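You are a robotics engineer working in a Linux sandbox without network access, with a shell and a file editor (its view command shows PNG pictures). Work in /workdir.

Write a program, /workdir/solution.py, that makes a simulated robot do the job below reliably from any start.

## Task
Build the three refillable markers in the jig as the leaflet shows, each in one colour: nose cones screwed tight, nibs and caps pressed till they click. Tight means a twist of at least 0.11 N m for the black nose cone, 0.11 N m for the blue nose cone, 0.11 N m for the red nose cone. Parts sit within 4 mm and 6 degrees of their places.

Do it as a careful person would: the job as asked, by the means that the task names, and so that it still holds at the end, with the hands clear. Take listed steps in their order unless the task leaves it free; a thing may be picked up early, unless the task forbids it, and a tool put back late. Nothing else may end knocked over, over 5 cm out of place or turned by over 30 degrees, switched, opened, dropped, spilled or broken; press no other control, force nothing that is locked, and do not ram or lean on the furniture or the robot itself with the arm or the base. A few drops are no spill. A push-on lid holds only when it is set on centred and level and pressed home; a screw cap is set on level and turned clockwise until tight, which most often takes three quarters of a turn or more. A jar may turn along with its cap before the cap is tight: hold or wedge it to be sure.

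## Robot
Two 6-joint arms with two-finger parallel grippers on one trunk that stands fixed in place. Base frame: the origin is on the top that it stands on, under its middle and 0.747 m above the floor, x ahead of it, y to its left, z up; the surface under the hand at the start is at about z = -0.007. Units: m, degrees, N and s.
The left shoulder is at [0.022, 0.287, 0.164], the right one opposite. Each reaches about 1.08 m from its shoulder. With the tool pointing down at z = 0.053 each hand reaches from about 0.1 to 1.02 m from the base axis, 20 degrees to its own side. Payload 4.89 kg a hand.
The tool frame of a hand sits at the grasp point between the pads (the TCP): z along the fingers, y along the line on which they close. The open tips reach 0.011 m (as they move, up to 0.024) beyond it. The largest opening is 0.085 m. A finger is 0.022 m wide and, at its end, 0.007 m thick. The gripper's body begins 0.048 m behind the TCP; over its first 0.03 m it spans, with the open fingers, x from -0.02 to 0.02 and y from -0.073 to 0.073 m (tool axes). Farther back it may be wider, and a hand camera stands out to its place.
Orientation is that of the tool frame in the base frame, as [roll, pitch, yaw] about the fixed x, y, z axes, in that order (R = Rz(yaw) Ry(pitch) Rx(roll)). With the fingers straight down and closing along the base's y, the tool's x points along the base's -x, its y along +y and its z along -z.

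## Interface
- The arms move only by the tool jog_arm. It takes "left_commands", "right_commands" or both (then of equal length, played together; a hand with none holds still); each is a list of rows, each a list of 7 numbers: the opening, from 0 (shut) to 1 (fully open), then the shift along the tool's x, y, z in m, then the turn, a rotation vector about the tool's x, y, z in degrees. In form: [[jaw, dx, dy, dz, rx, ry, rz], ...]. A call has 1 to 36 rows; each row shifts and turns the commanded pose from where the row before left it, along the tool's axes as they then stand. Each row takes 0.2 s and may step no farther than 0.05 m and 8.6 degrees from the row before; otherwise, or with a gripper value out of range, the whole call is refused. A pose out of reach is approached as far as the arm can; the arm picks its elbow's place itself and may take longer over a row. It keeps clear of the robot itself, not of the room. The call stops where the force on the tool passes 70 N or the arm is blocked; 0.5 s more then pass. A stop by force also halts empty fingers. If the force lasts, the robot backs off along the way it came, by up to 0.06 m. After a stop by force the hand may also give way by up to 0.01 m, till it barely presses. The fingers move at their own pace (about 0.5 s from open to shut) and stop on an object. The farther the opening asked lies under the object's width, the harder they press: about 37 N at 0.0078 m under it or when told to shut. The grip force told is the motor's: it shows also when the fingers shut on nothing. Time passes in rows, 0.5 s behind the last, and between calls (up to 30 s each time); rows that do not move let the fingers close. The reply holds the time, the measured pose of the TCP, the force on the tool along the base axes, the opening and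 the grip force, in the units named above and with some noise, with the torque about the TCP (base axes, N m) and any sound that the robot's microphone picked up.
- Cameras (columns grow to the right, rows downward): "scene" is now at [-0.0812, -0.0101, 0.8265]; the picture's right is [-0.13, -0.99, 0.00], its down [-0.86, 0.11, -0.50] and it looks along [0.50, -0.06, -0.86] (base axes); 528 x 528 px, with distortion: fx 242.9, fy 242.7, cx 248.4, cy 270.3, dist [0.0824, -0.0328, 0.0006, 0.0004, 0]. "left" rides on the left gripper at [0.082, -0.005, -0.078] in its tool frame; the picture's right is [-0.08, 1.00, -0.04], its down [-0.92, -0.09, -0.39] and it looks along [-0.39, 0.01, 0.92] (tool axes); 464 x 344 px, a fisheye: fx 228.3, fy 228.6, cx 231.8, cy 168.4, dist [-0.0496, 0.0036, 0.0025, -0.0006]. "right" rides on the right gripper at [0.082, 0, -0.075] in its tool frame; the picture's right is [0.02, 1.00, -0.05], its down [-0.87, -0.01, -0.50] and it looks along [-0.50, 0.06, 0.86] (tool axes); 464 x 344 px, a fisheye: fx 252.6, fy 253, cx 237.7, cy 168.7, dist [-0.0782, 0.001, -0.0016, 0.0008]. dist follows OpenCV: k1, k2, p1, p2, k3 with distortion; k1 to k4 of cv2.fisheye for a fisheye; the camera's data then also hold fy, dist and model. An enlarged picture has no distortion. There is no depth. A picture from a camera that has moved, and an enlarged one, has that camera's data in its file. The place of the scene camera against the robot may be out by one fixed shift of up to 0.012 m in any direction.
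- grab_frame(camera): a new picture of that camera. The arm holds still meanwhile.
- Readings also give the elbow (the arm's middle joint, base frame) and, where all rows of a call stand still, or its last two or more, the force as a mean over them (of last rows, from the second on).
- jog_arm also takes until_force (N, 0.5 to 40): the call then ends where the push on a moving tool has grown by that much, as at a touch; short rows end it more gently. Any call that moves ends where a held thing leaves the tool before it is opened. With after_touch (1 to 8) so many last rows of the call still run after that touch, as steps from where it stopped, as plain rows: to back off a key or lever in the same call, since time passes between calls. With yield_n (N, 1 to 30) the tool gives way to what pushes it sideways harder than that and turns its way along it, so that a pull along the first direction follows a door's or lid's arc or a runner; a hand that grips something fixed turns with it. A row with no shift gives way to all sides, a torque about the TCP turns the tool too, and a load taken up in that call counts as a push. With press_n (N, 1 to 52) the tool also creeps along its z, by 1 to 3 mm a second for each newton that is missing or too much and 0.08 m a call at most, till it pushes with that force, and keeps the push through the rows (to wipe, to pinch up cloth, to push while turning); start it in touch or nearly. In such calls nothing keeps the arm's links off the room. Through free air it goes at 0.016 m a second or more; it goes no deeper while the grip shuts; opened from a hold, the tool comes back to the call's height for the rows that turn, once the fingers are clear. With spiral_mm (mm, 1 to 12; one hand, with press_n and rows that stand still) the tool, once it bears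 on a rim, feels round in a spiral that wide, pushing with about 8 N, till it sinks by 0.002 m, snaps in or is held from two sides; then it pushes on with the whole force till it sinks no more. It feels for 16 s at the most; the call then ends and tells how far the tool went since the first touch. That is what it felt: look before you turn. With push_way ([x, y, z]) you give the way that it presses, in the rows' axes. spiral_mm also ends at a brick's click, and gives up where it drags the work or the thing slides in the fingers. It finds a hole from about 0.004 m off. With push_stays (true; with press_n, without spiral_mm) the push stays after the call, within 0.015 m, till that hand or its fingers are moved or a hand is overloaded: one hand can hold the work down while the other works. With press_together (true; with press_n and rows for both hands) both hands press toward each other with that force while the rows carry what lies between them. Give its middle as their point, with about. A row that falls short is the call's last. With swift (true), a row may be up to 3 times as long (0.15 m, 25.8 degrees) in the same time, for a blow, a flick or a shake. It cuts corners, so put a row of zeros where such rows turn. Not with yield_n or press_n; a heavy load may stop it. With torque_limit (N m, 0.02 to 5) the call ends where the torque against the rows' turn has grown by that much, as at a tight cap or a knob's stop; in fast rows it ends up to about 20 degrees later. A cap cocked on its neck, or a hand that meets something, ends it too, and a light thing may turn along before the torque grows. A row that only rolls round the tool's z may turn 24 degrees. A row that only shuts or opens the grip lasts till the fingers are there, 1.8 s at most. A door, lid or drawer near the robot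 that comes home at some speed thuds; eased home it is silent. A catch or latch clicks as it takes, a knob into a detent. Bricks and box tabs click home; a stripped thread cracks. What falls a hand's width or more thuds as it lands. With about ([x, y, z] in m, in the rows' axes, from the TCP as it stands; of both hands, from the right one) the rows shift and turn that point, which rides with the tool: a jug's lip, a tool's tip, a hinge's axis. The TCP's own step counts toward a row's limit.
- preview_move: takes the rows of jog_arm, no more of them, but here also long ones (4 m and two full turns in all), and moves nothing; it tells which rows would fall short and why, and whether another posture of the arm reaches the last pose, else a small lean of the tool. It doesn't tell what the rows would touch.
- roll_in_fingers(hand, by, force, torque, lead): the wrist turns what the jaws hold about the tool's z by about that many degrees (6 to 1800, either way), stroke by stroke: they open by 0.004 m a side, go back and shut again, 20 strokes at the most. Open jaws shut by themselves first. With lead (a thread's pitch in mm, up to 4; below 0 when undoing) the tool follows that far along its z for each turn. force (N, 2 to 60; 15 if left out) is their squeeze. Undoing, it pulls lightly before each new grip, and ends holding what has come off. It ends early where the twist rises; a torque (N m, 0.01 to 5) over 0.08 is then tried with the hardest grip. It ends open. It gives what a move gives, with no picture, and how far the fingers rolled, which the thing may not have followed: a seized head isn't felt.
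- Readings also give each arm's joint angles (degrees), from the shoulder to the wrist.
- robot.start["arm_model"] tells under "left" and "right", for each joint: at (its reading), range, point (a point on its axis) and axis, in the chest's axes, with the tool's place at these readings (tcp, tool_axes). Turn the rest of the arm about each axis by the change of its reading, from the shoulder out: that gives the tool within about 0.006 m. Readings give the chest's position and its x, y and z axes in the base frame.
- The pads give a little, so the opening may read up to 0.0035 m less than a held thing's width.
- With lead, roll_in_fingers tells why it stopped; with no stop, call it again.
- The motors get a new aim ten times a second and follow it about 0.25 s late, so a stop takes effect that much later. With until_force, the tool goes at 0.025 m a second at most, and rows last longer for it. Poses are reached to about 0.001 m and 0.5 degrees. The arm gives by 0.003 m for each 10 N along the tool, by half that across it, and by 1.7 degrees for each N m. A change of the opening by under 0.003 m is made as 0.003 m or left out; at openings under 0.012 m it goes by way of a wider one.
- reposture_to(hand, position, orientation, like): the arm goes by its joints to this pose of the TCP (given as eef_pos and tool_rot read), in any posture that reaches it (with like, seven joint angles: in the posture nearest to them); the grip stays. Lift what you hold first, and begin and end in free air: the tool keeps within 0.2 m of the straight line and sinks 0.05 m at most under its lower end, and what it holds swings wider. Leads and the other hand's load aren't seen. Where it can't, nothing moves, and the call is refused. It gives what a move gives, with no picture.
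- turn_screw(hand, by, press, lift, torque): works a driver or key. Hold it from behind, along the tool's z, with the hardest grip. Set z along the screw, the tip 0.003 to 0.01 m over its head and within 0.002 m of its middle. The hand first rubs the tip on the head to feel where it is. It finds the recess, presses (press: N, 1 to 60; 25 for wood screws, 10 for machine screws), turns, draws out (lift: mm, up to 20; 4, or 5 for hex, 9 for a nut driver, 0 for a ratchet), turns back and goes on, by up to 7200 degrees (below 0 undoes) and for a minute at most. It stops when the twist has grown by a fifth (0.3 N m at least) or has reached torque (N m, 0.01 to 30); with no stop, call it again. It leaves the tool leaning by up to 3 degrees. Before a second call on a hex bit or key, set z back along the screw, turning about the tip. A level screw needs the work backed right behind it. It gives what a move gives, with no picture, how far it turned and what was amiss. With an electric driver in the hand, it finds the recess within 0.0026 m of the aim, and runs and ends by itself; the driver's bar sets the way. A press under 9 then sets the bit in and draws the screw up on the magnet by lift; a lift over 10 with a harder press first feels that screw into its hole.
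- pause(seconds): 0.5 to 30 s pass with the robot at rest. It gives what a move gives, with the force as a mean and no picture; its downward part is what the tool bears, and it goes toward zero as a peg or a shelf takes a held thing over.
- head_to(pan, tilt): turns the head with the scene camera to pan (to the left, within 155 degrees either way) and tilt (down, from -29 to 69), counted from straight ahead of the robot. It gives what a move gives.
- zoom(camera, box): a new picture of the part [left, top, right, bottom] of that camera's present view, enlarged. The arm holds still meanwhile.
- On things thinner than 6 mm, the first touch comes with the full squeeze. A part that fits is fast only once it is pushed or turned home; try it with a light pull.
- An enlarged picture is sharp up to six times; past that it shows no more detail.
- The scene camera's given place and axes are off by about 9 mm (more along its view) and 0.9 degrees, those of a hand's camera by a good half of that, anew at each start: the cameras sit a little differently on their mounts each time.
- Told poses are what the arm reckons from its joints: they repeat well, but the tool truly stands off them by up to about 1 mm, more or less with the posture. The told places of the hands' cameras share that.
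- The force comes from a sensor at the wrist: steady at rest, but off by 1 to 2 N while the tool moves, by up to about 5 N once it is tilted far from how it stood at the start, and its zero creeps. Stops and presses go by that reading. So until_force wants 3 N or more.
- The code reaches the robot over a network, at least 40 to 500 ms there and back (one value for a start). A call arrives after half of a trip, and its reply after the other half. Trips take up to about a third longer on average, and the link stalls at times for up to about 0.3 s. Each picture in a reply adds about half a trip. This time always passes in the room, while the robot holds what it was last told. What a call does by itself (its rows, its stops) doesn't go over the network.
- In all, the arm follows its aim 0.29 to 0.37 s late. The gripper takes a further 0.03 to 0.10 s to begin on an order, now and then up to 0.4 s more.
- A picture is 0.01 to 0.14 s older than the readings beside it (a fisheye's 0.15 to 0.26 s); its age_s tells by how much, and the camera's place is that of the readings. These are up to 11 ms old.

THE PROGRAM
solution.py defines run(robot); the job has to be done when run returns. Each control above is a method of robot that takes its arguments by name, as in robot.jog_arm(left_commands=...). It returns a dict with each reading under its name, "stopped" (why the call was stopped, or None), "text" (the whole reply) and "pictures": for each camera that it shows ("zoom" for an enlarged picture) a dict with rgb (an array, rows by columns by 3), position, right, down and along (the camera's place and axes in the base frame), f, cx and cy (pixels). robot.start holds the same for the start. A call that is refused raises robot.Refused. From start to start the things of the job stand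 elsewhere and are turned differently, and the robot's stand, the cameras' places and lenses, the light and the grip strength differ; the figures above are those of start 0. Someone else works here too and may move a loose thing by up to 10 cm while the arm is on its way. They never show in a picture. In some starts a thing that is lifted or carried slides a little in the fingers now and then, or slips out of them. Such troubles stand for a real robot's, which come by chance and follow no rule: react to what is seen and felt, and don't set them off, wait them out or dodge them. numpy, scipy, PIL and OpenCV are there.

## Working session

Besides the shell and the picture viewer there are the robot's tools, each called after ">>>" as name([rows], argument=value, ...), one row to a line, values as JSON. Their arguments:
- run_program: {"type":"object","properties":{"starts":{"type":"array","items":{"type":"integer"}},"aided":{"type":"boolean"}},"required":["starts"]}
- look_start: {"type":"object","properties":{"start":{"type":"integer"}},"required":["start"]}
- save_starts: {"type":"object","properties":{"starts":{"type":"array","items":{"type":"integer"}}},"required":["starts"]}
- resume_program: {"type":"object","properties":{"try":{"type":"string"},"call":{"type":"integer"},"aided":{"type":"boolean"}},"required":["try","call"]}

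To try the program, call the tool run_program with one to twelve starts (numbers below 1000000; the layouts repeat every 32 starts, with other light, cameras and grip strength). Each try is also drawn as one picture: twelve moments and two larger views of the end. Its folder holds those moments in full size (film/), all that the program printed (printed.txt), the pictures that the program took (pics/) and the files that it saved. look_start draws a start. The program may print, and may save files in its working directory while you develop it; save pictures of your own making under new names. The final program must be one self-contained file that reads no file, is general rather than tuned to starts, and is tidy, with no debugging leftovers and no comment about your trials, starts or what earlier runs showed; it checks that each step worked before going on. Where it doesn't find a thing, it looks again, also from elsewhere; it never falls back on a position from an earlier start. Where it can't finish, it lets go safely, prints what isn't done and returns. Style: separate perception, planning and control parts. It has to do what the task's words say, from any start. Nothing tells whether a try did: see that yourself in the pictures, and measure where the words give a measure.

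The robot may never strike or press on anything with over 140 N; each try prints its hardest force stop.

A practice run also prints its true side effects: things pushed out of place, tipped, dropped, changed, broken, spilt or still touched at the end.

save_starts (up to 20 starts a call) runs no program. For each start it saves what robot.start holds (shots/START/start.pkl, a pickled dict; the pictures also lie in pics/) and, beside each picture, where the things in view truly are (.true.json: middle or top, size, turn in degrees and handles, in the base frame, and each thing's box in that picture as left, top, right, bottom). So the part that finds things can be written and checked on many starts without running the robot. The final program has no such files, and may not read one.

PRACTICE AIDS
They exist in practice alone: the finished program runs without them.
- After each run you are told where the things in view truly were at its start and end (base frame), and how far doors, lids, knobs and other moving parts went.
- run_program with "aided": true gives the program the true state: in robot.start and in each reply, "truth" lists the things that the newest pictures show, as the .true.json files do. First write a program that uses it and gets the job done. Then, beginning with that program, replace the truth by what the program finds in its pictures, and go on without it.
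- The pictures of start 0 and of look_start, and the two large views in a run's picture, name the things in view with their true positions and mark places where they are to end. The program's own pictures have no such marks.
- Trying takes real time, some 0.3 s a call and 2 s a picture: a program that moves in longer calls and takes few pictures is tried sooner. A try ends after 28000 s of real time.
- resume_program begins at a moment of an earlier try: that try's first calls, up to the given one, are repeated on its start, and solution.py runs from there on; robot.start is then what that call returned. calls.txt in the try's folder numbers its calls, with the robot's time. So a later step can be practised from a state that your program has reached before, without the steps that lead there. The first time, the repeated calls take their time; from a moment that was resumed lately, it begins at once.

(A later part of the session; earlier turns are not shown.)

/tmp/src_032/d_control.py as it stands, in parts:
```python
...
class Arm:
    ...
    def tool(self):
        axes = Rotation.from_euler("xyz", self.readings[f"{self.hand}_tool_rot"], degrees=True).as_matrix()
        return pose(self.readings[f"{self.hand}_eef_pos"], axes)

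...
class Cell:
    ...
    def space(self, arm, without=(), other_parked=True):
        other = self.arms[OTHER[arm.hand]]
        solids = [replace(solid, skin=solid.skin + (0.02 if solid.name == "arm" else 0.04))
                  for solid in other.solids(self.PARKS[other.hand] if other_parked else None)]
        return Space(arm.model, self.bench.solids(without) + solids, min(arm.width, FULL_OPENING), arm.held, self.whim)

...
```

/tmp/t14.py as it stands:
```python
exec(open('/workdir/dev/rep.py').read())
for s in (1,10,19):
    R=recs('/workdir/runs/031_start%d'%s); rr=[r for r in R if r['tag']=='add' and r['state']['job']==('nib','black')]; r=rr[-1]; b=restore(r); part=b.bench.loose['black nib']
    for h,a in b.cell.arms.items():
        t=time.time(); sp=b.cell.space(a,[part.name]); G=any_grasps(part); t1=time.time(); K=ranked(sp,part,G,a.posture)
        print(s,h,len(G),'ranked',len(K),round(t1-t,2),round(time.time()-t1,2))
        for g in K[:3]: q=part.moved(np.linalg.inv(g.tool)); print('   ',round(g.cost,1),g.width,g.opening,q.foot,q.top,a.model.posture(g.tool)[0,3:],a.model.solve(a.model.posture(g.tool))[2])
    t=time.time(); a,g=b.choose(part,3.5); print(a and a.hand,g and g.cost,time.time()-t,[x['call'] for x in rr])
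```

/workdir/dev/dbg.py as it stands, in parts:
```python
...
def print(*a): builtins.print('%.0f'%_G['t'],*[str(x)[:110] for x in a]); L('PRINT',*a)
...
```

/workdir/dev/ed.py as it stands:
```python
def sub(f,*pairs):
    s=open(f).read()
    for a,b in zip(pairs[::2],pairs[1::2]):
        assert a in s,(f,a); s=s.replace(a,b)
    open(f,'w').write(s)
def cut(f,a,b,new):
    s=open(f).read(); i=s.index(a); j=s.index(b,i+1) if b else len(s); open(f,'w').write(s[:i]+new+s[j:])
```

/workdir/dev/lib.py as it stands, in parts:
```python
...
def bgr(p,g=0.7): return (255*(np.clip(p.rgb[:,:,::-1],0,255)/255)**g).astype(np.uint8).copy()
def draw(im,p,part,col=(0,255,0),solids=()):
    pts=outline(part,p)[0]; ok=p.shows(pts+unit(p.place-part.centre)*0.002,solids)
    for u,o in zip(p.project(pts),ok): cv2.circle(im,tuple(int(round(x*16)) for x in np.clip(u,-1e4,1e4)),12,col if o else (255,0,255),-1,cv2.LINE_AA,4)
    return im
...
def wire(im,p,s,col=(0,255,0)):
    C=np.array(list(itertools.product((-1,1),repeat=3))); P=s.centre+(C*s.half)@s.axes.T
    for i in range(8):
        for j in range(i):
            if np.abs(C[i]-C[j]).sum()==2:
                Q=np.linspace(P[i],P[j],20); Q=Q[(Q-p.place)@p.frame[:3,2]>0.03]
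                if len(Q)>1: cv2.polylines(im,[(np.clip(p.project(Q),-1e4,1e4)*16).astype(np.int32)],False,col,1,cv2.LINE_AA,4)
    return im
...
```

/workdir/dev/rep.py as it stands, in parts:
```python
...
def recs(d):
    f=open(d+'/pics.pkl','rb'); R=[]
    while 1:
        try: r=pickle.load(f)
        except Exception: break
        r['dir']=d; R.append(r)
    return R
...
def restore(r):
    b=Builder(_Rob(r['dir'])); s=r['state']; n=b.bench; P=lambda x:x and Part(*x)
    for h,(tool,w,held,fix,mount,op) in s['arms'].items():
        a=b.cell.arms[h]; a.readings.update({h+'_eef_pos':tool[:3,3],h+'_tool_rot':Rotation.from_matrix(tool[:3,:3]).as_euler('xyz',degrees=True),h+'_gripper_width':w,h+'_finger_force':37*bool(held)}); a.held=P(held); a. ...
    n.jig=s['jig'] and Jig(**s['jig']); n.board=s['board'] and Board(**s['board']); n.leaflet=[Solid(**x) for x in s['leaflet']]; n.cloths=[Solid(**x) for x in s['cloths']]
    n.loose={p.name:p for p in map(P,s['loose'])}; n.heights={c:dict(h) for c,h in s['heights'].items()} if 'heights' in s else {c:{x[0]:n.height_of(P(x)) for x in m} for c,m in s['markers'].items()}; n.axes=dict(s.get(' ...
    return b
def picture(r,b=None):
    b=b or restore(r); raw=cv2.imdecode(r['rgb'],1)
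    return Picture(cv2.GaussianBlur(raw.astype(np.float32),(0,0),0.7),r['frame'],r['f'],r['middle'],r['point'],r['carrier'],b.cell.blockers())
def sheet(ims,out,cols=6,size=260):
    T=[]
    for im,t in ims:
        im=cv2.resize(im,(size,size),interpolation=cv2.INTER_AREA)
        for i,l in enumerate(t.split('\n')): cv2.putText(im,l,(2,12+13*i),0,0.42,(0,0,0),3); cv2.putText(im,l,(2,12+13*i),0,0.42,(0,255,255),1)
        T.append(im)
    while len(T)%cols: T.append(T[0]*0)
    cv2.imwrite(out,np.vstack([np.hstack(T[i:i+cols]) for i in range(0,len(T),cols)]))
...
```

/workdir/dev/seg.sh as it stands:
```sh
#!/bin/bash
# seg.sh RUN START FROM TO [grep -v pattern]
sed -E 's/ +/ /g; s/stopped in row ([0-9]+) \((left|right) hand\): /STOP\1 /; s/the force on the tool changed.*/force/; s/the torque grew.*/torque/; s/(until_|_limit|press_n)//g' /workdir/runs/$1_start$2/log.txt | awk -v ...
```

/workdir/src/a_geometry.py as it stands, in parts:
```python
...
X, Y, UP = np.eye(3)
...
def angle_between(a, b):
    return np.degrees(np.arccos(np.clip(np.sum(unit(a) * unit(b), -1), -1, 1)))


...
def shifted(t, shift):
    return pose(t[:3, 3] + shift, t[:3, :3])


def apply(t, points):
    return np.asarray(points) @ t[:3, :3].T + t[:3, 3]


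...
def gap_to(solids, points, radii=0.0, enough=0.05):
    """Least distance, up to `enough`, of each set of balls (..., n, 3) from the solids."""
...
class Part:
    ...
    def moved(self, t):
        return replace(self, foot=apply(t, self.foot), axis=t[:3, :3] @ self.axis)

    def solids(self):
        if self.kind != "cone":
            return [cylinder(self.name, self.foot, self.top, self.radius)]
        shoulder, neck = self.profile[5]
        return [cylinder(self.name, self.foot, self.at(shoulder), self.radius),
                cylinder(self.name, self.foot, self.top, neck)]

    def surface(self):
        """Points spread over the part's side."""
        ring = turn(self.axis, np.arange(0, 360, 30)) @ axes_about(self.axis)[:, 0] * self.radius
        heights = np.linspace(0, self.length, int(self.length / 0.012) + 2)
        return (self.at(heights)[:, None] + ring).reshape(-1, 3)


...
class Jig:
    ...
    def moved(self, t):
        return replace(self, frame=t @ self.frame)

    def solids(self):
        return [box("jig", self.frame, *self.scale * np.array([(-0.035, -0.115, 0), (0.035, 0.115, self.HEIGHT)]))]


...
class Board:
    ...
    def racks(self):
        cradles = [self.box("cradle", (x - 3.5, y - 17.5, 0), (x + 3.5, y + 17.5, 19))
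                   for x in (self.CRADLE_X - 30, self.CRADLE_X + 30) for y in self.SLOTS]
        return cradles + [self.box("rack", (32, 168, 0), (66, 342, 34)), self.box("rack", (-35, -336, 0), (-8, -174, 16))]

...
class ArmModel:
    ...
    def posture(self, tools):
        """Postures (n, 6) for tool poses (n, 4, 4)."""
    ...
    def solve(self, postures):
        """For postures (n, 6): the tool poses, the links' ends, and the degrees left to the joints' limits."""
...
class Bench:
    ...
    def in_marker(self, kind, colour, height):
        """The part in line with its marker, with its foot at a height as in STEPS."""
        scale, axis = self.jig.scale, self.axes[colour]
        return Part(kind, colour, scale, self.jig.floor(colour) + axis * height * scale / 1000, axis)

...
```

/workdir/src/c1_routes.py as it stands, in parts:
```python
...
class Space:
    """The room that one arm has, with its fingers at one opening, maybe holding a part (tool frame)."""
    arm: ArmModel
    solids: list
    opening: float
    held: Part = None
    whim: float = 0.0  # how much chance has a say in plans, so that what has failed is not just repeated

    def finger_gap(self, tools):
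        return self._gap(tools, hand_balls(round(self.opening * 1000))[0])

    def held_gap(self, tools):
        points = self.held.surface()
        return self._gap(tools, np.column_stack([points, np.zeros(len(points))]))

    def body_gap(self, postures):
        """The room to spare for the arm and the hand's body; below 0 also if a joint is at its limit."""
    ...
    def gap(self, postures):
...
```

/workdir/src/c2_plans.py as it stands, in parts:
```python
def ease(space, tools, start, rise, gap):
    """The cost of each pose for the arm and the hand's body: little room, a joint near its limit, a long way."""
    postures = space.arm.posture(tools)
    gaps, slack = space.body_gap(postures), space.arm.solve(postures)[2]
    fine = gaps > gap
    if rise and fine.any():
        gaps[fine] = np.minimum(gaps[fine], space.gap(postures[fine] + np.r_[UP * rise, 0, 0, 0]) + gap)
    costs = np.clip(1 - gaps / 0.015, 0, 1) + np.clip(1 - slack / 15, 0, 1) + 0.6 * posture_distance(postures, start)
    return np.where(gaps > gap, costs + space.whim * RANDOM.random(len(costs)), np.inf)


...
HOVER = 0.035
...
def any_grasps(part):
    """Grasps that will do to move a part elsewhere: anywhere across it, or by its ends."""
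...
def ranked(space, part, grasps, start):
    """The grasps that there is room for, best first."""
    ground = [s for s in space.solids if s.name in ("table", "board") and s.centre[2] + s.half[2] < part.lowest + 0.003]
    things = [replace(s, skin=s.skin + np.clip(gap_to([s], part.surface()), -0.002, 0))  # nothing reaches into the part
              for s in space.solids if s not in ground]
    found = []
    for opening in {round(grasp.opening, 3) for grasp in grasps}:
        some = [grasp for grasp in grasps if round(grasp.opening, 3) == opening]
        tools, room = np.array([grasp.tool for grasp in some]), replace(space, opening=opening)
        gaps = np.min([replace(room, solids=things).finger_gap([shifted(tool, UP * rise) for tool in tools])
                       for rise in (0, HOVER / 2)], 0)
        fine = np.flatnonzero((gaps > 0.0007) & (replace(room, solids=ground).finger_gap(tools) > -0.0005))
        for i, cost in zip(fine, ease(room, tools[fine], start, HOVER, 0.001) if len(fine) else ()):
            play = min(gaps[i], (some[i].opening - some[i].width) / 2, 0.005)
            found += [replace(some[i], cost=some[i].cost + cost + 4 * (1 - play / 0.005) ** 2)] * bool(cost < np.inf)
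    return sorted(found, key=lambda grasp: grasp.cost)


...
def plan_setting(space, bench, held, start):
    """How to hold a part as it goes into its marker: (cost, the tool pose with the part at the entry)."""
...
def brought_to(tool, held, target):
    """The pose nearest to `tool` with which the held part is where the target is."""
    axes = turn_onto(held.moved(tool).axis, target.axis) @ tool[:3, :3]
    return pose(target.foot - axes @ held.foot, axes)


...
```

```bash
cd /workdir && cat > /tmp/t35.py <<'E'
exec(open('/workdir/dev/rep.py').read())
R=recs('/workdir/runs/032_start15'); ims=[]
for r in R:
    if r.get('n') in (36,37,38,39,40,41):
        b=restore(r); p=picture(r,b); im=bgr(p); part=b.bench.loose['black barrel']
        for s in b.bench.board.racks(): wire(im,p,s,(0,255,255))
        ims.append((draw(im,p,part),r['tag']+str(r['n'])))
        if r['n']==38:
            a=b.cell.arms['left']; print(a.posture,part.moved(np.linalg.inv(shifted(a.tool,-UP*HOVER)))); print(apply(np.linalg.inv(b.bench.board.frame),part.centre)/b.bench.board.scale*1000, r['truth']['black barrel'])
            t=shifted(a.tool,-UP*HOVER); sp=b.cell.space(a,[part.name]); print([ (o,replace(sp,opening=o).finger_gap([t])) for o in (0.037,0.032,0.028,0.025)])
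sheet(ims,'v/a.png',3,500)
E
export OMP_NUM_THREADS=1; timeout 300 python /tmp/t35.py;  W=190 dev/seg.sh 032 15 147 156 'pic |> inspect|> confirm|< confirm'
```

```text
[ 0.1948  0.2675  0.0717 29.6181  1.5932 21.5258] Part(kind='barrel', colour='black', scale=np.float64(0.9591685763472706), foot=array([0.0485, 0.0001, 0.0473]), axis=array([-0.8834, -0.0038, -0.4685]))
[-100.5704  320.0055   19.7635] {'name': 'black barrel', 'centre': [0.177, 0.268, 0.019], 'size': [0.025, 0.025, 0.096], 'yaw': -81.0, 'tilt': 90, 'foot_top_z': [0.007, 0.031]}
[(0.037, array([0.0015])), (0.032, array([0.0002])), (0.028, array([0.0004])), (0.025, array([0.0004]))]
 #147 locate [.6474 <black barrel [.1766 .2687 .0177] ax[.99 .14 .01] err[-.4 .7 -1.3] tilt90>]
 #147 < inspect [<black barrel [.1766 .2687 .0177] ax[.99 .14 .01] err[-.4 .7 -1.3] tilt90> [pic54 pic55]]
 #147 > reach left <G c5.1 m6.0 w25 > <black barrel [.1766 .2687 .0177] ax[.99 .14 .01] err[-.4 .7 -1.3] tilt90> [pic54 pic55]
 #148 jog l 21 [.1887 .2664 .0726] 22.0 F [-.4 1.6 -.9] M .12 w .0372 .0
 #149 fit_outlines .79 n326 [ .6 -.3 -.5] <black barrel [.1772 .2683 .0174] ax[.99 .14 .01] err[ .2 .3 -1.6] tilt90>
 #149 fit_outlines .89 n110 [. .1 . ] <black barrel [.1772 .2683 .0174] ax[.99 .14 .01] err[ .2 .3 -1.6] tilt90>
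 #150 jog l 2 [.1899 .2649 .0671] 22.2 F [-.9 .9 -.9] M .07 w .0372 .0
 #151 jog l 2 [.19 .2661 .0669] 22.0 F [-.8 .9 -.7] M .07 w .0372 .1
 #152 jog l 12 {force: 4} [.1893 .2663 .0365] 22.0 F [-.3 1.5 -.6] M .13 w .0372 .0
 #153 jog l 2 [.1903 .2659 .0365] 22.0 F [-.4 1.1 -.4] M .1 w .0372 .1
 #153 < reach <G c5.1 m6.0 w25 >
 #153 > lift left <G c5.1 m6.0 w25 > <black barrel [.1772 .2683 .0174] ax[.99 .14 .01] err[ .2 .3 -1.6] tilt90>
 #154 jog l 2 [.1901 .2658 .0367] 22.0 F [-1.4 1.0 .2] M .11 w .0249 31.8
 #155 jog l 4 [.19 .2661 .0719] 22.0 F [-.9 .7 -1.5] M .04 w .0249 31.4
 #155 > insert left
 #156 jog l 31 [.2905 .0592 .1156] 31.1 F [2.4 -1.4 -.6] M .12 w .0249 31.8
 #156 > see_target left black
```

View /workdir/v/a.png

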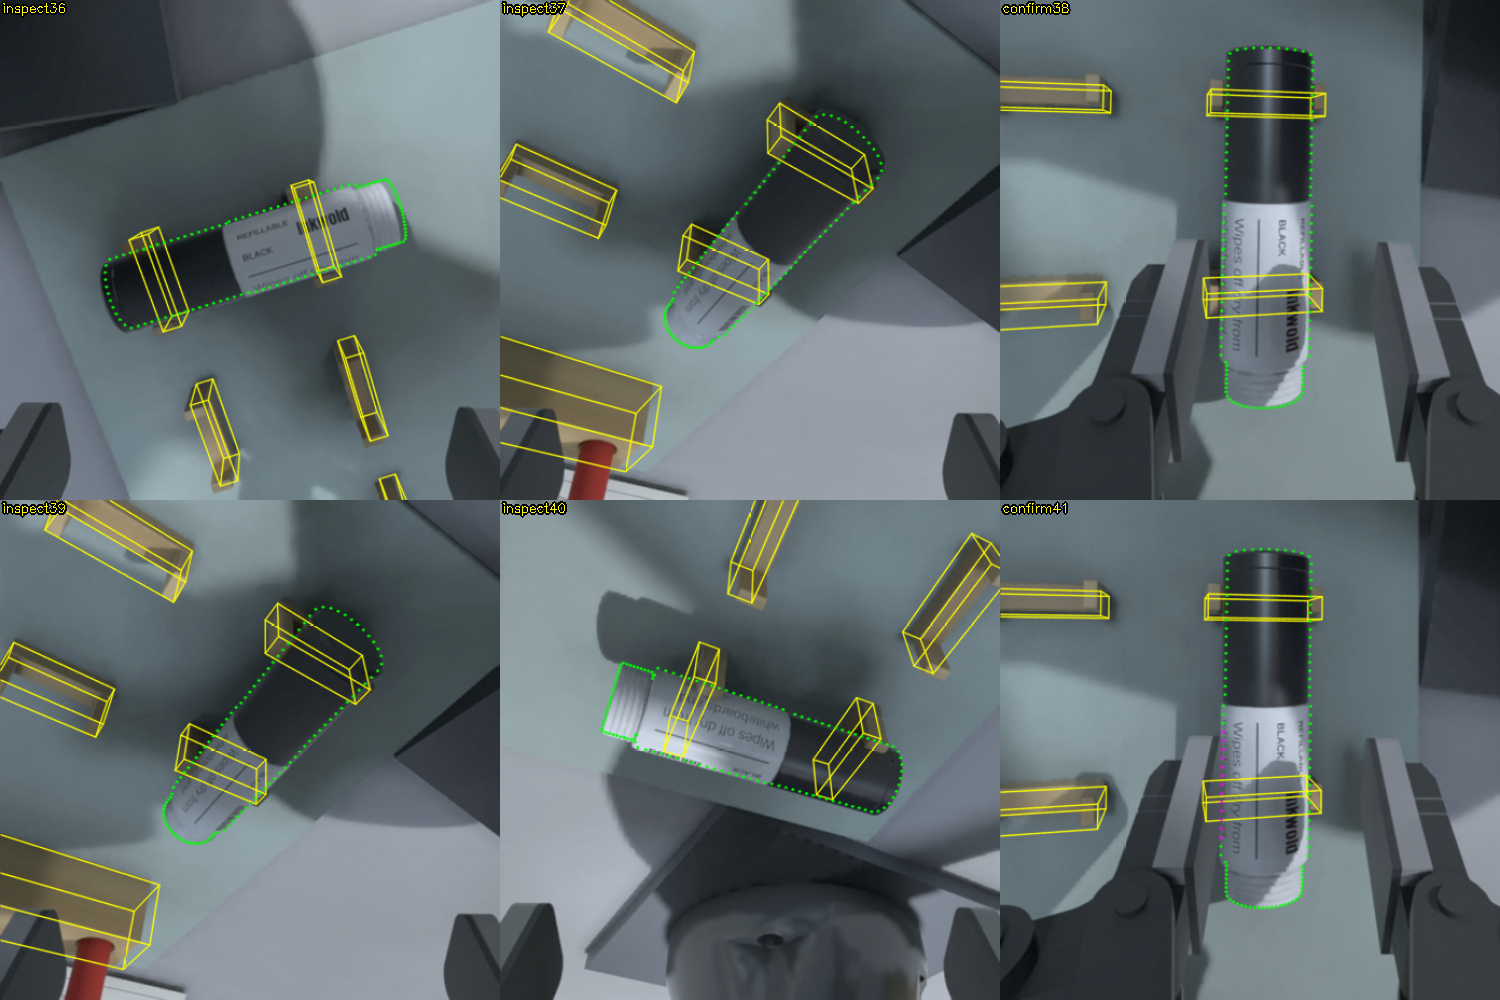

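```bash
cd /workdir && python - <<'E'
exec(open('dev/ed.py').read())
cut('src/c2_plans.py','    found = []\n    for opening in {round','        fine = np.flatnonzero','''    found, sizes = [], lambda grasp: (round(grasp.opening, 3), round(grasp.width, 3))
    for (opening, width), some in itertools.groupby(sorted(grasps, key=sizes), sizes):
        some, room = list(some), replace(space, opening=opening)
        tools = np.array([grasp.tool for grasp in some])
        gaps = np.min([replace(room, solids=things, opening=fingers).finger_gap([shifted(tool, UP * rise) for tool in tools])
                       for fingers, rise in ((opening, HOVER / 2), (opening, 0), (width, 0))], 0)
''')
E
sed -n '/^def ranked/,/^def setting/p' src/c2_plans.py; export OMP_NUM_THREADS=1; timeout 300 python /tmp/t14.py | cut -c1-170;  W=170 dev/seg.sh 032 15 676 712 'pic |> inspect|> confirm|< confirm|locate' | head -60;  W=170 dev/seg.sh 032 18 118 133 'pic |> inspect|> confirm|< confirm|locate' 
```

```text
def ranked(space, part, grasps, start):
    """The grasps that there is room for, best first."""
    ground = [s for s in space.solids if s.name in ("table", "board") and s.centre[2] + s.half[2] < part.lowest + 0.003]
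    things = [replace(s, skin=s.skin + np.clip(gap_to([s], part.surface()), -0.002, 0))  # nothing reaches into the part
              for s in space.solids if s not in ground]
    found, sizes = [], lambda grasp: (round(grasp.opening, 3), round(grasp.width, 3))
    for (opening, width), some in itertools.groupby(sorted(grasps, key=sizes), sizes):
        some, room = list(some), replace(space, opening=opening)
        tools = np.array([grasp.tool for grasp in some])
        gaps = np.min([replace(room, solids=things, opening=fingers).finger_gap([shifted(tool, UP * rise) for tool in tools])
                       for fingers, rise in ((opening, HOVER / 2), (opening, 0), (width, 0))], 0)
        fine = np.flatnonzero((gaps > 0.0007) & (replace(room, solids=ground).finger_gap(tools) > -0.0005))
        for i, cost in zip(fine, ease(room, tools[fine], start, HOVER, 0.001) if len(fine) else ()):
            play = min(gaps[i], (some[i].opening - some[i].width) / 2, 0.005)
            found += [replace(some[i], cost=some[i].cost + cost + 4 * (1 - play / 0.005) ** 2)] * bool(cost < np.inf)
    return sorted(found, key=lambda grasp: grasp.cost)


def setting_poses(held, target):
1 left 1738 ranked 0 0.1 0.28
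1 right 1738 ranked 6 0.1 0.28
    6.9 0.0326796140068662 0.0396796140068662 [0.0039 0.0155 0.0222] [ 0.01   -0.0161  0.0194] [   5.8224  -24.3573 -103.9118] [2.3269]
    6.9 0.0326796140068662 0.044679614006866195 [0.0039 0.0155 0.0222] [ 0.01   -0.0161  0.0194] [   5.8224  -24.3573 -103.9119] [2.3269]
    6.9 0.0326796140068662 0.0366796140068662 [0.0039 0.0155 0.0222] [ 0.01   -0.0161  0.0194] [   5.8224  -24.3573 -103.9118] [2.3269]
right 8.735577765749017 2.35463809967041 [534, 538, 557, 562, 566, 586, 591]
10 left 1618 ranked 0 0.09 0.25
10 right 1618 ranked 10 0.1 0.26
    4.7 0.009874210913408569 0.02187421091340857 [-0.0125  0.      0.0355] [0.015  0.     0.0162] [  29.7152  -18.5871 -150.8176] [4.3741]
    5.0 0.009874210913408569 0.016874210913408568 [-0.0125  0.      0.0355] [0.015  0.     0.0162] [  29.7152  -18.5871 -150.8176] [4.3741]
    5.3 0.009874210913408569 0.02187421091340857 [ 0.0068 -0.      0.036 ] [-0.017  -0.      0.0123] [ 40.4081 -20.7397  22.586 ] [9.1836]
right 6.786054883935941 1.2162816524505615 [527, 531, 551, 556, 560, 580, 585]
19 left 1618 ranked 8 0.09 0.23
    6.1 0.03332953100845494 0.04032953100845494 [-0.0075  0.0167  0.0199] [-0.0075 -0.0167  0.0199] [  -9.1896   10.6076 -131.4696] [37.5304]
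    6.1 0.03332953100845494 0.037329531008454944 [-0.0075  0.0167  0.0199] [-0.0075 -0.0167  0.0199] [  -9.1896   10.6076 -131.4697] [37.5303]
    6.2 0.03332953100845494 0.037329531008454944 [-0.0075  0.0167  0.0203] [-0.0075 -0.0167  0.0203] [ -15.41     19.9308 -129.0497] [32.0692]
19 right 1618 ranked 3 0.09 0.23
    6.2 0.03332953100845494 0.04032953100845494 [-0.0075  0.0167  0.0199] [-0.0075 -0.0167  0.0199] [-12.6338  -6.0819 154.5412] [14.4588]
    6.2 0.03332953100845494 0.037329531008454944 [-0.0075  0.0167  0.0199] [-0.0075 -0.0167  0.0199] [-12.6338  -6.0819 154.5412] [14.4588]
    6.4 0.03332953100845494 0.04532953100845494 [-0.0075  0.0167  0.0199] [-0.0075 -0.0167  0.0199] [-12.6338  -6.0819 154.5411] [14.4589]
left 6.895459686250306 2.828956365585327 [497, 551, 574, 578, 582, 602, 606]
 #676 jog r 2 [.3197 -.0165 .1937] 15.7 F [.2 -.7 .4] M .0 w .0 23.1
 #676 > see_marker blue
 #677 jog r 9 [.2829 -.0449 .207] 1.3 F [.8 -1.6 .0] M .14 w .0851 .1
 #679 jog r 13 [.2797 .001 .2054] 81.6 F [1.3 -2.7 .4] M .17 w .0851 .0
 #680 fit_outlines .68 n66 [1. .7 .8] <blue nib [ .3224 -.0195 .1354] ax[. . 1.] err[-.6 -.5 .4] tilt0>
 #680 < see_marker True
 #680 > add nib black
 #681 jog r 13 [.4411 .0583 .0719] 86.5 F [.7 -1.3 .9] M .04 w .0851 .1
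 #683 jog r 23 [.4489 .0336 .0766] -24.3 F [.4 -.5 1.0] M .01 w .0851 .0
 #684 < inspect [<black nib [ .4568 .0359 -.0054] ax[-.15 -.99 . ] err[-.2 -.1 -.4] tilt90> [pic126 pic127]]
 #684 > make_room <black nib [ .4568 .0359 -.0054] ax[-.15 -.99 . ] err[-.2 -.1 -.4] tilt90>
 #684 ! make_room Trouble(the fingers cannot get at it)
 #684 ! add Trouble(the fingers cannot get at it)
 #684 PRINT black nib: the fingers cannot get at it
 #684 > add nib black
 #685 jog r 6 [.4476 .0362 .0759] -3.8 F [.3 -.9 .9] M .01 w .0851 .1
 #687 jog r 15 [.4128 .0816 .1078] 90.1 F [1.0 -1.7 .2] M .04 w .0851 .1
 #688 < inspect [<black nib [ .4574 .036 -.0048] ax[-.16 -.99 . ] err[.4 . .2] tilt90> [pic128 pic129]]
 #688 > make_room <black nib [ .4574 .036 -.0048] ax[-.16 -.99 . ] err[.4 . .2] tilt90>
 #688 ! make_room Trouble(the fingers cannot get at it)
 #688 ! add Trouble(the fingers cannot get at it)
 #688 PRINT black nib: the fingers cannot get at it
 #688 > survey
 #688 > jig_is_in_place
 #689 jog r 18 [.3067 -.0226 .1655] 54.0 F [.1 .2 .7] M .01 w .0851 .1
 #690 < jig_is_in_place True
 #690 > look_over [ .3533 -.142 -.0011] [right]
 #691 jog r 13 [.3606 -.0973 .3597] 119.3 F [.1 -.7 .1] M .0 w .0851 .2
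 #693 < look_over [pic131 pic132]
 #693 > look_over [ .386 -.3699 -.0011] [right]
 #694 jog r 10 [.3921 -.3259 .3592] 82.9 F [.3 .0 .4] M .0 w .0851 .1
 #696 < look_over [pic133 pic134]
 #696 > look_over [ .3233 .0668 -.0011] [left]
 #697 jog r 13 [.3584 -.4702 .4997] -15.8 F [.3 -.3 .4] M -.01 w .0851 .1
 #698 jog l 29 [.3229 .0354 .3566] 129.0 F [-.1 .4 -.6] M .0 w .0851 .0
 #700 < look_over [pic135 pic136]
 #700 > look_over [ .2961 .2567 -.0011] [left]
 #701 jog l 6 [.2955 .1333 .3369] 128.4 F [.6 .6 -.6] M .03 w .0851 .1
 #703 < look_over [pic137 pic138]
 #703 best_set
 #703 best_set
 #703 best_set
 #703 best_set black nib .98 [.456 .034 .004] black cap .78 [ .41 -.142 .012]
 #703 best_set blue cap .96 [ .441 -.091 .012]
 #703 best_set red cap .98 [ .391 -.265 .012]
 #703 > add nib black
 #704 jog l 13 [.4478 .0221 .0821] 101.0 F [.6 1.0 -1.3] M .02 w .0851 .1
 #706 jog l 26 [.4585 .0045 .1261] -42.2 F [.6 .2 -.6] M .02 w .0851 .1
 #707 < inspect [<black nib [ .4581 .0361 -.0048] ax[-.15 -.99 . ] err[1.1 .1 .2] tilt90> [pic139 pic140]]
 #707 > reach left <G c8.0 m3.5 w33 MOVE> <black nib [ .4581 .0361 -.0048] ax[-.15 -.99 . ] err[1.1 .1 .2] tilt90> [pic139 pic140]
 #708 jog l 17 [.4507 .0362 .0521] -141.8 F [.9 -.7 -.8] M .04 w .0403 .1
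 #709 fit_outlines .62 n168 [-.5 .6 . ] <black nib [ .4576 .0367 -.0048] ax[-.15 -.99 -. ] err[.6 .7 .2] tilt90>
 #709 fit_outlines .65 n56 [ . . -.] <black nib [ .4576 .0367 -.0048] ax[-.15 -.99 -. ] err[.6 .7 .2] tilt90>
 #710 jog l 2 [.4495 .0365 .0466] -142.3 F [1.0 -.2 -.9] M .0 w .0403 .0
 #711 jog l 12 {force: 4} [.4498 .0366 .0163] -142.2 F [2.1 -.4 .0] M .06 w .0403 .0
 #712 jog l 2 [.4498 .0366 .0163] -142.2 F [2.1 -.3 -.2] M .07 w .0403 .1
 #118 jog r 2 [.2818 .1956 .0389] 74.9 F [-.2 1.9 2.2] M -.14 w .0363 .0
 #119 jog r 2 [.2819 .1946 .0378] 74.8 F [-.4 1.6 2.3] M -.14 w .0363 .0
 #120 jog r 2 [.2828 .1954 .0386] 74.7 F [.0 1.7 2.4] M -.14 w .0363 .0
 #120 < reach <G c1.5 m6.0 w24 >
 #120 > lift right <G c1.5 m6.0 w24 > <black barrel [.2986 .1931 .0236] ax[-.99 .13 . ] err[ .6 .1 -.4] tilt90>
 #121 jog r 2 [.2827 .1955 .0387] 74.7 F [.5 1.8 3.1] M -.16 w .0231 23.7
 #122 jog r 4 [.2827 .195 .074] 74.7 F [-.1 1.8 1.6] M -.16 w .0231 24.1
 #122 > insert right
 #123 jog r 32 [.372 .0804 .1211] -117.1 F [.7 3.2 3.0] M -.37 w .0231 23.6
 #123 > see_target right black
 #124 fit_outlines 1.00 n56 [-.2 -.5 . ] <black dot [.3606 .0808 .0434] ax[. . 1.] >
 #124 < see_target [-.0002 -.0005 . ]
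 #124 > see_held right
 #125 fit_held [.6653 <black barrel [.3869 .0776 .105 ] ax[. . 1.] err[-.1 -.4 -1. ] tilt0>] was err[-.1 -.3 -1. ] tilt0
 #125 ! insert Trouble(no free way for the right arm)
 #125 > take_back right <G c1.5 m6.0 w24 >
 #125 > lay_down right [.282 .1952 .0383] .03644
 #126 jog r 32 [.2821 .1947 .0734] 74.4 F [.2 1.6 2.5] M -.13 w .0231 23.1
 #127 jog r 18 {force: 4} [.2824 .1951 .0387] 74.4 F [.1 1.4 4.6] M -.13 w .0231 23.4
 #127 > let_go right .03644
 #128 jog r 2 [.2824 .1951 .0387] 74.4 F [.0 1.6 3.3] M -.12 w .0369 .0
 #129 jog r 4 [.2821 .195 .0727] 74.4 F [.1 1.7 2.0] M -.17 w .0369 .0
 #129 < let_go <black barrel [.2984 .1932 .0236] ax[-.99 .12 -. ] err[-88.6 115.2 -82.4] tilt0>
 #129 ! add Trouble(no free way for the right arm)
 #129 PRINT black barrel: no free way for the right arm
 #129 > add barrel black
 #130 jog r 26 [.3576 -.4687 .5031] -15.6 F [-.2 .2 .3] M .0 w .0849 .0
 #131 jog l 24 [.3095 .2128 .1008] 62.8 F [.2 -.1 .2] M -.01 w .0849 .1
 #133 jog l 20 [.2878 .2105 .0996] -57.2 F [1.3 -.2 .6] M -.06 w .0849 .0
```

```bash
cd /workdir && cat > /tmp/t36.py <<'E'
exec(open('/workdir/dev/rep.py').read())
R=recs('/workdir/runs/032_start18'); r=[r for r in R if r['tag']=='see_held' and r['call']==125][0]; b=restore(r); a=b.cell.arms['right']; sp=b.cell.space(a,other_parked=False)
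cost,entry=plan_setting(sp,b.bench,a.held,a.posture); print(cost,a.posture,a.model.posture(entry))
e=brought_to(a.tool,a.held,b.bench.in_marker('barrel','black',34))
for t in (a.tool,shifted(e,UP*0.012),e,shifted(e,-UP*0.03)):
    p=a.model.posture(t); print(p,a.model.solve(p)[2],sorted((round(float(replace(sp,solids=[x]).gap(p)[0]),4),x.name) for x in sp.solids)[:3])
R=recs('/workdir/runs/032_start15'); r=[r for r in R if r['tag']=='add' and r['call']==684][0]; b=restore(r); part=b.bench.loose['black nib']
print([(s.name,gap_to([s],part.surface())) for s in b.bench.solids([part.name]) if gap_to([s],part.surface())<0.04])
for h,a in b.cell.arms.items():
    sp=b.cell.space(a,[part.name]); th=[s for s in sp.solids if s.name!='table']; out=[]
    for g in any_grasps(part):
        room=replace(sp,opening=g.opening); fg=min(replace(room,solids=th).finger_gap([g.tool,shifted(g.tool,UP*0.017)]).min(),replace(room,solids=th,opening=g.width).finger_gap([g.tool])[0])
        if fg>-0.002: bg=room.body_gap(a.model.posture(g.tool))[0]; out.append((round(min(fg,bg)*1000,1),round(fg*1000,1),round(bg*1000,1),round(g.width*1000),round(g.opening*1000),round(g.cost,1),round(angle_between(g.tool[:3,2],-UP))))
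    print(h,*[tuple(map(float,o)) for o in sorted(out,reverse=True)[:14]],sep='\n')
x=[r for r in R if r.get('n') in (126,127,141)]; sheet([(bgr(picture(r)),r['tag']) for r in x],'v/a.png',3,450)
E
export OMP_NUM_THREADS=1; timeout 300 python /tmp/t36.py
```

```text
1.7940888683513092 [  0.372    0.0804   0.1211 -21.9406 -52.1402 117.0312] [[  0.3726   0.0803   0.1061 -22.266  -51.9902 117.4587]]
[[  0.372    0.0804   0.1211 -21.9406 -52.1402 117.0312]] [-0.1402] [(-1.0, 'arm'), (-1.0, 'arm'), (-1.0, 'arm')]
[[  0.3727   0.0803   0.1181 -22.0016 -52.0742 117.1233]] [-0.0742] [(-1.0, 'arm'), (-1.0, 'arm'), (-1.0, 'arm')]
[[  0.3727   0.0803   0.1061 -22.0016 -52.0742 117.1233]] [-0.0742] [(-1.0, 'arm'), (-1.0, 'arm'), (-1.0, 'arm')]
[[  0.3727   0.0803   0.0761 -22.0016 -52.0742 117.1233]] [-0.0742] [(-1.0, 'arm'), (-1.0, 'arm'), (-1.0, 'arm')]
[('leaflet', array(0.0027)), ('leaflet', array(0.0053)), ('table', array(-0.0005)), ('board', array(0.0033))]
left
(-0.2, -0.2, 18.1, 33.0, 40.0, 2.1, 25.0)
(-0.2, -0.2, 18.1, 33.0, 37.0, 2.1, 25.0)
(-0.4, -0.4, 18.1, 33.0, 45.0, 2.1, 25.0)
(-0.4, -0.4, 11.6, 32.0, 36.0, 2.9, 25.0)
(-0.5, -0.5, 13.0, 32.0, 44.0, 3.0, 25.0)
(-0.5, -0.5, 13.0, 32.0, 39.0, 3.0, 25.0)
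(-0.5, -0.5, 13.0, 32.0, 36.0, 3.0, 25.0)
(-0.7, -0.7, 11.6, 32.0, 39.0, 2.9, 25.0)
(-1.3, -1.3, 11.6, 32.0, 44.0, 2.9, 25.0)
(-1.3, -1.3, 3.7, 33.0, 45.0, 1.7, 14.0)
(-1.3, -1.3, 3.7, 33.0, 40.0, 1.7, 14.0)
(-1.3, -1.3, 3.7, 33.0, 37.0, 1.7, 14.0)
(-1.7, -1.7, 21.5, 33.0, 45.0, 2.7, 25.0)
(-1.7, -1.7, 21.5, 33.0, 40.0, 2.7, 25.0)
right
(-1.3, -1.3, 3.7, 33.0, 45.0, 1.7, 14.0)
(-1.3, -1.3, 3.7, 33.0, 40.0, 1.7, 14.0)
(-1.3, -1.3, 3.7, 33.0, 37.0, 1.7, 14.0)
(-1.9, -1.9, 11.1, 33.0, 37.0, 1.2, 0.0)
(-2.0, -2.0, 8.0, 33.0, 37.0, 1.4, 6.0)
(-2.0, -2.0, 3.8, 32.0, 44.0, 2.5, 14.0)
(-2.0, -2.0, 3.8, 32.0, 39.0, 2.5, 14.0)
(-2.0, -2.0, 3.8, 32.0, 36.0, 2.5, 14.0)
(-2.1, -1.3, -2.1, 33.0, 45.0, 1.7, 14.0)
(-2.1, -1.3, -2.1, 33.0, 40.0, 1.7, 14.0)
(-2.1, -1.3, -2.1, 33.0, 37.0, 1.7, 14.0)
(-2.4, -0.2, -2.4, 33.0, 40.0, 2.1, 25.0)
(-2.4, -0.2, -2.4, 33.0, 37.0, 2.1, 25.0)
(-2.4, -0.4, -2.4, 33.0, 45.0, 2.1, 25.0)
```

View /workdir/v/a.png

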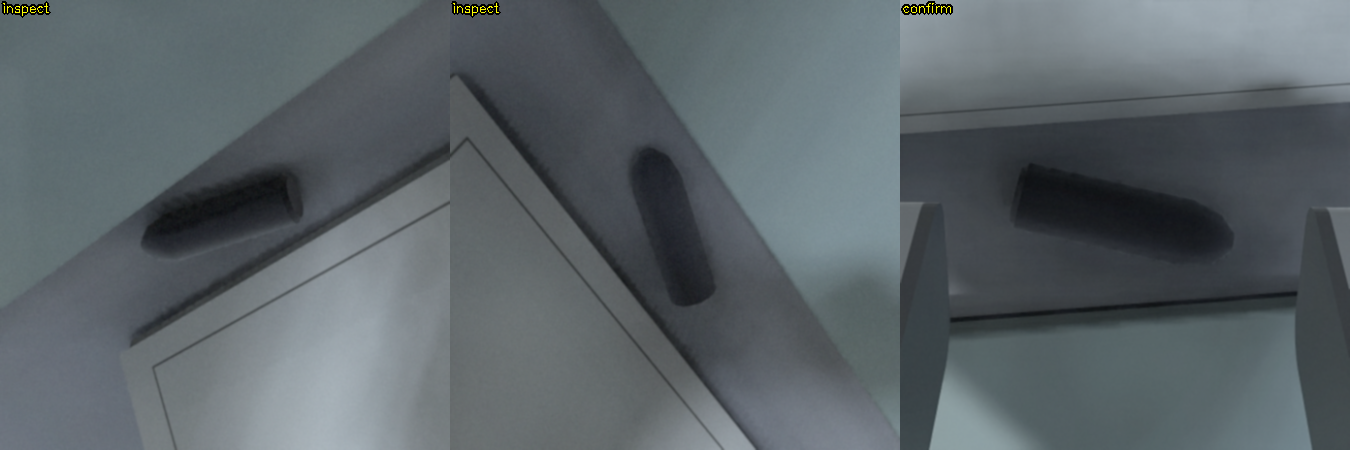

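```bash
cd /workdir && python - <<'E'
exec(open('dev/ed.py').read())
sub('src/c2_plans.py','''    fine = gaps > gap
    if rise''','''    gaps[slack < 1.5 - 0.5 * space.whim] = -1
    fine = gaps > gap
    if rise''',
'''        fine = np.flatnonzero((gaps > 0.0007) & (replace(room, solids=ground).finger_gap(tools) > -0.0005))
''','''        above_ground = replace(room, solids=ground).finger_gap(tools) > -0.0005
        fine = np.flatnonzero(above_ground & (gaps > 0.0007 - 0.0008 * space.whim))
''')
sub('src/c1_routes.py','''    whim: float = 0.0  # how much chance has a say in plans, so that what has failed is not just repeated''','''    whim: float = 0.0  # grows with each failed attempt: plans vary more, and make do with less room''')
E
cat dev/mock.py | head -30; cat dev/stat.py
```

```text
# kinematic stand-in for the robot: only for finding coding errors
import sys,os,pickle,json,glob
S=int(sys.argv[1]); TR=float(sys.argv[2]) if len(sys.argv)>2 else 0
os.makedirs(f'/tmp/w{S}',exist_ok=True); os.chdir(f'/tmp/w{S}'); open('log.txt','w')
exec(compile(open('/workdir/solution.py').read(),'/workdir/solution.py','exec'))
rng=np.random.default_rng(S+int(sys.argv[3]) if len(sys.argv)>3 else S)
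class Mock:
    class Refused(Exception): pass
    def __init__(s):
        s.start=pickle.load(open(f'/workdir/shots/{S}/start.pkl','rb')); W=pickle.load(open('/workdir/dev/worlds.pkl','rb'))[S]
        s.jig=Jig(**W['jig']); s.B=Board(s.jig.frame,s.jig.scale); s.P={p.name:p for p in (Part(*x) for x in W['parts'])}; s.LF=W['LF']
        s.T={h:pose(s.start[h+'_eef_pos'],Rotation.from_euler('xyz',s.start[h+'_tool_rot'],degrees=True).as_matrix()) for h in HANDS}
        s.M={h:np.linalg.inv(s.T[h])@frame_of(s.start['pictures'][h]) for h in HANDS}; s.w={h:0.085 for h in HANDS}; s.held={h:None for h in HANDS}; s.t=0; s.neck=None; s.home=set()
    def rd(s,stopped=None,heard=None):
        r=dict(stopped=stopped,time_s=round(s.t,1),text=stopped or '',pictures={})
        if heard: r['heard']=heard
        for h in HANDS: r.update({h+'_eef_pos':s.T[h][:3,3].round(4).tolist(),h+'_tool_rot':Rotation.from_matrix(s.T[h][:3,:3]).as_euler('xyz',degrees=True).round(1).tolist(),h+'_ft_force':[0,0,0],h+'_ft_torque':[0,0,0],h+'_gripper_width':round(s.w[h],4),h+'_finger_force':37 if s.held[h] else 0,h+'_joint angles':[0]*7})
        return r
    def head_to(s,**k): return s.rd()
    def pause(s,**k): return s.rd()
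    def grab_frame(s,camera): return dict(pictures=s.start['pictures'])
    def z(s,p,h): return s.jig.floor(p.colour)[2]+h*p.scale/1000
    def on(s,p): return norm((p.foot-s.jig.floor(p.colour))[:2])<0.003 and p.lean<8
    def ground(s,p,c):
        for _ in range(200):
            x=c+rng.normal(0,0.06,3); q=p.placed(np.r_[x[:2],s.B.levels_near(x)[0]+p.radius],direction(rng.uniform(0,360)))
            if abs(s.B.beyond_edge(x))>p.length/2+.01 and gap_to(s.B.racks()+s.jig.solids()+leaflet_solids(s.LF)+POST+solids_of(o for o in s.P.values() if o.name!=p.name),q.surface())>0.003: return q
        return q
    def jog_arm(s,**k):
        h='left' if 'left_commands' in k else 'right'; rows=k[h+'_commands']; assert 1<=len(rows)<=36; s.t+=0.9; json.dumps(k); F=k.get('until_force',0)+(k.get('press_n',0)>50)*52; assert k.get('until_force',0)<=40
import sys,re,glob,numpy as np
S={}
for d in sorted(sum((glob.glob('/workdir/runs/%s_*'%p) for p in sys.argv[1:]),[])):
    L=open(d+'/log.txt').read().split('\n'); ctx=''; s=d.split('start')[1]
    for l in L:
        m=re.search(r'> (inspect|confirm|see_held|see_target|see_marker)',l)
        if m: ctx=m[1]
        m=re.search(r'#(\d+) +(locate|assess|fit_held|fit_outlines) \[?([-\d.e]+).*?<(\w+) (\w+) .*?ax\[(.*?)\] (err\[(.*?)\])?',l)
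        if m: S.setdefault((ctx,m[2],m[5]),[]).append((float(m[3]),np.linalg.norm(np.array(m[8].split(),float)) if m[8] else 0,s+'#'+m[1]))
for k in sorted(S):
    v=sorted(x for x in S[k] if x[1]<8); bad=sorted((x for x in S[k] if x[1]>=8),reverse=True); e=sorted(v,key=lambda x:-x[1])
    if v: print(*k,len(v),'med %.2f low'%v[len(v)//2][0],*['%.2f(%s)'%(x[0],x[2]) for x in v[:2]],'| err med %.1f'%e[len(e)//2][1],*['%.1f(%s)'%(x[1],x[2]) for x in e[:2]],'| far',*['%.2f(%s)'%(x[0],x[2]) for x in bad[:2]])
```

```bash
cd /workdir && cat src/*.py dev/dbg.py > solution.py && export OMP_NUM_THREADS=1 && (timeout 500 python dev/mock.py 4 2>&1 | tail -5)
```

```text
1016 blue nib: it is the wrong way round in the fingers
1151 blue nib: it is the wrong way round in the fingers
1438 All three markers are built.
on markers 15 t 1438
```

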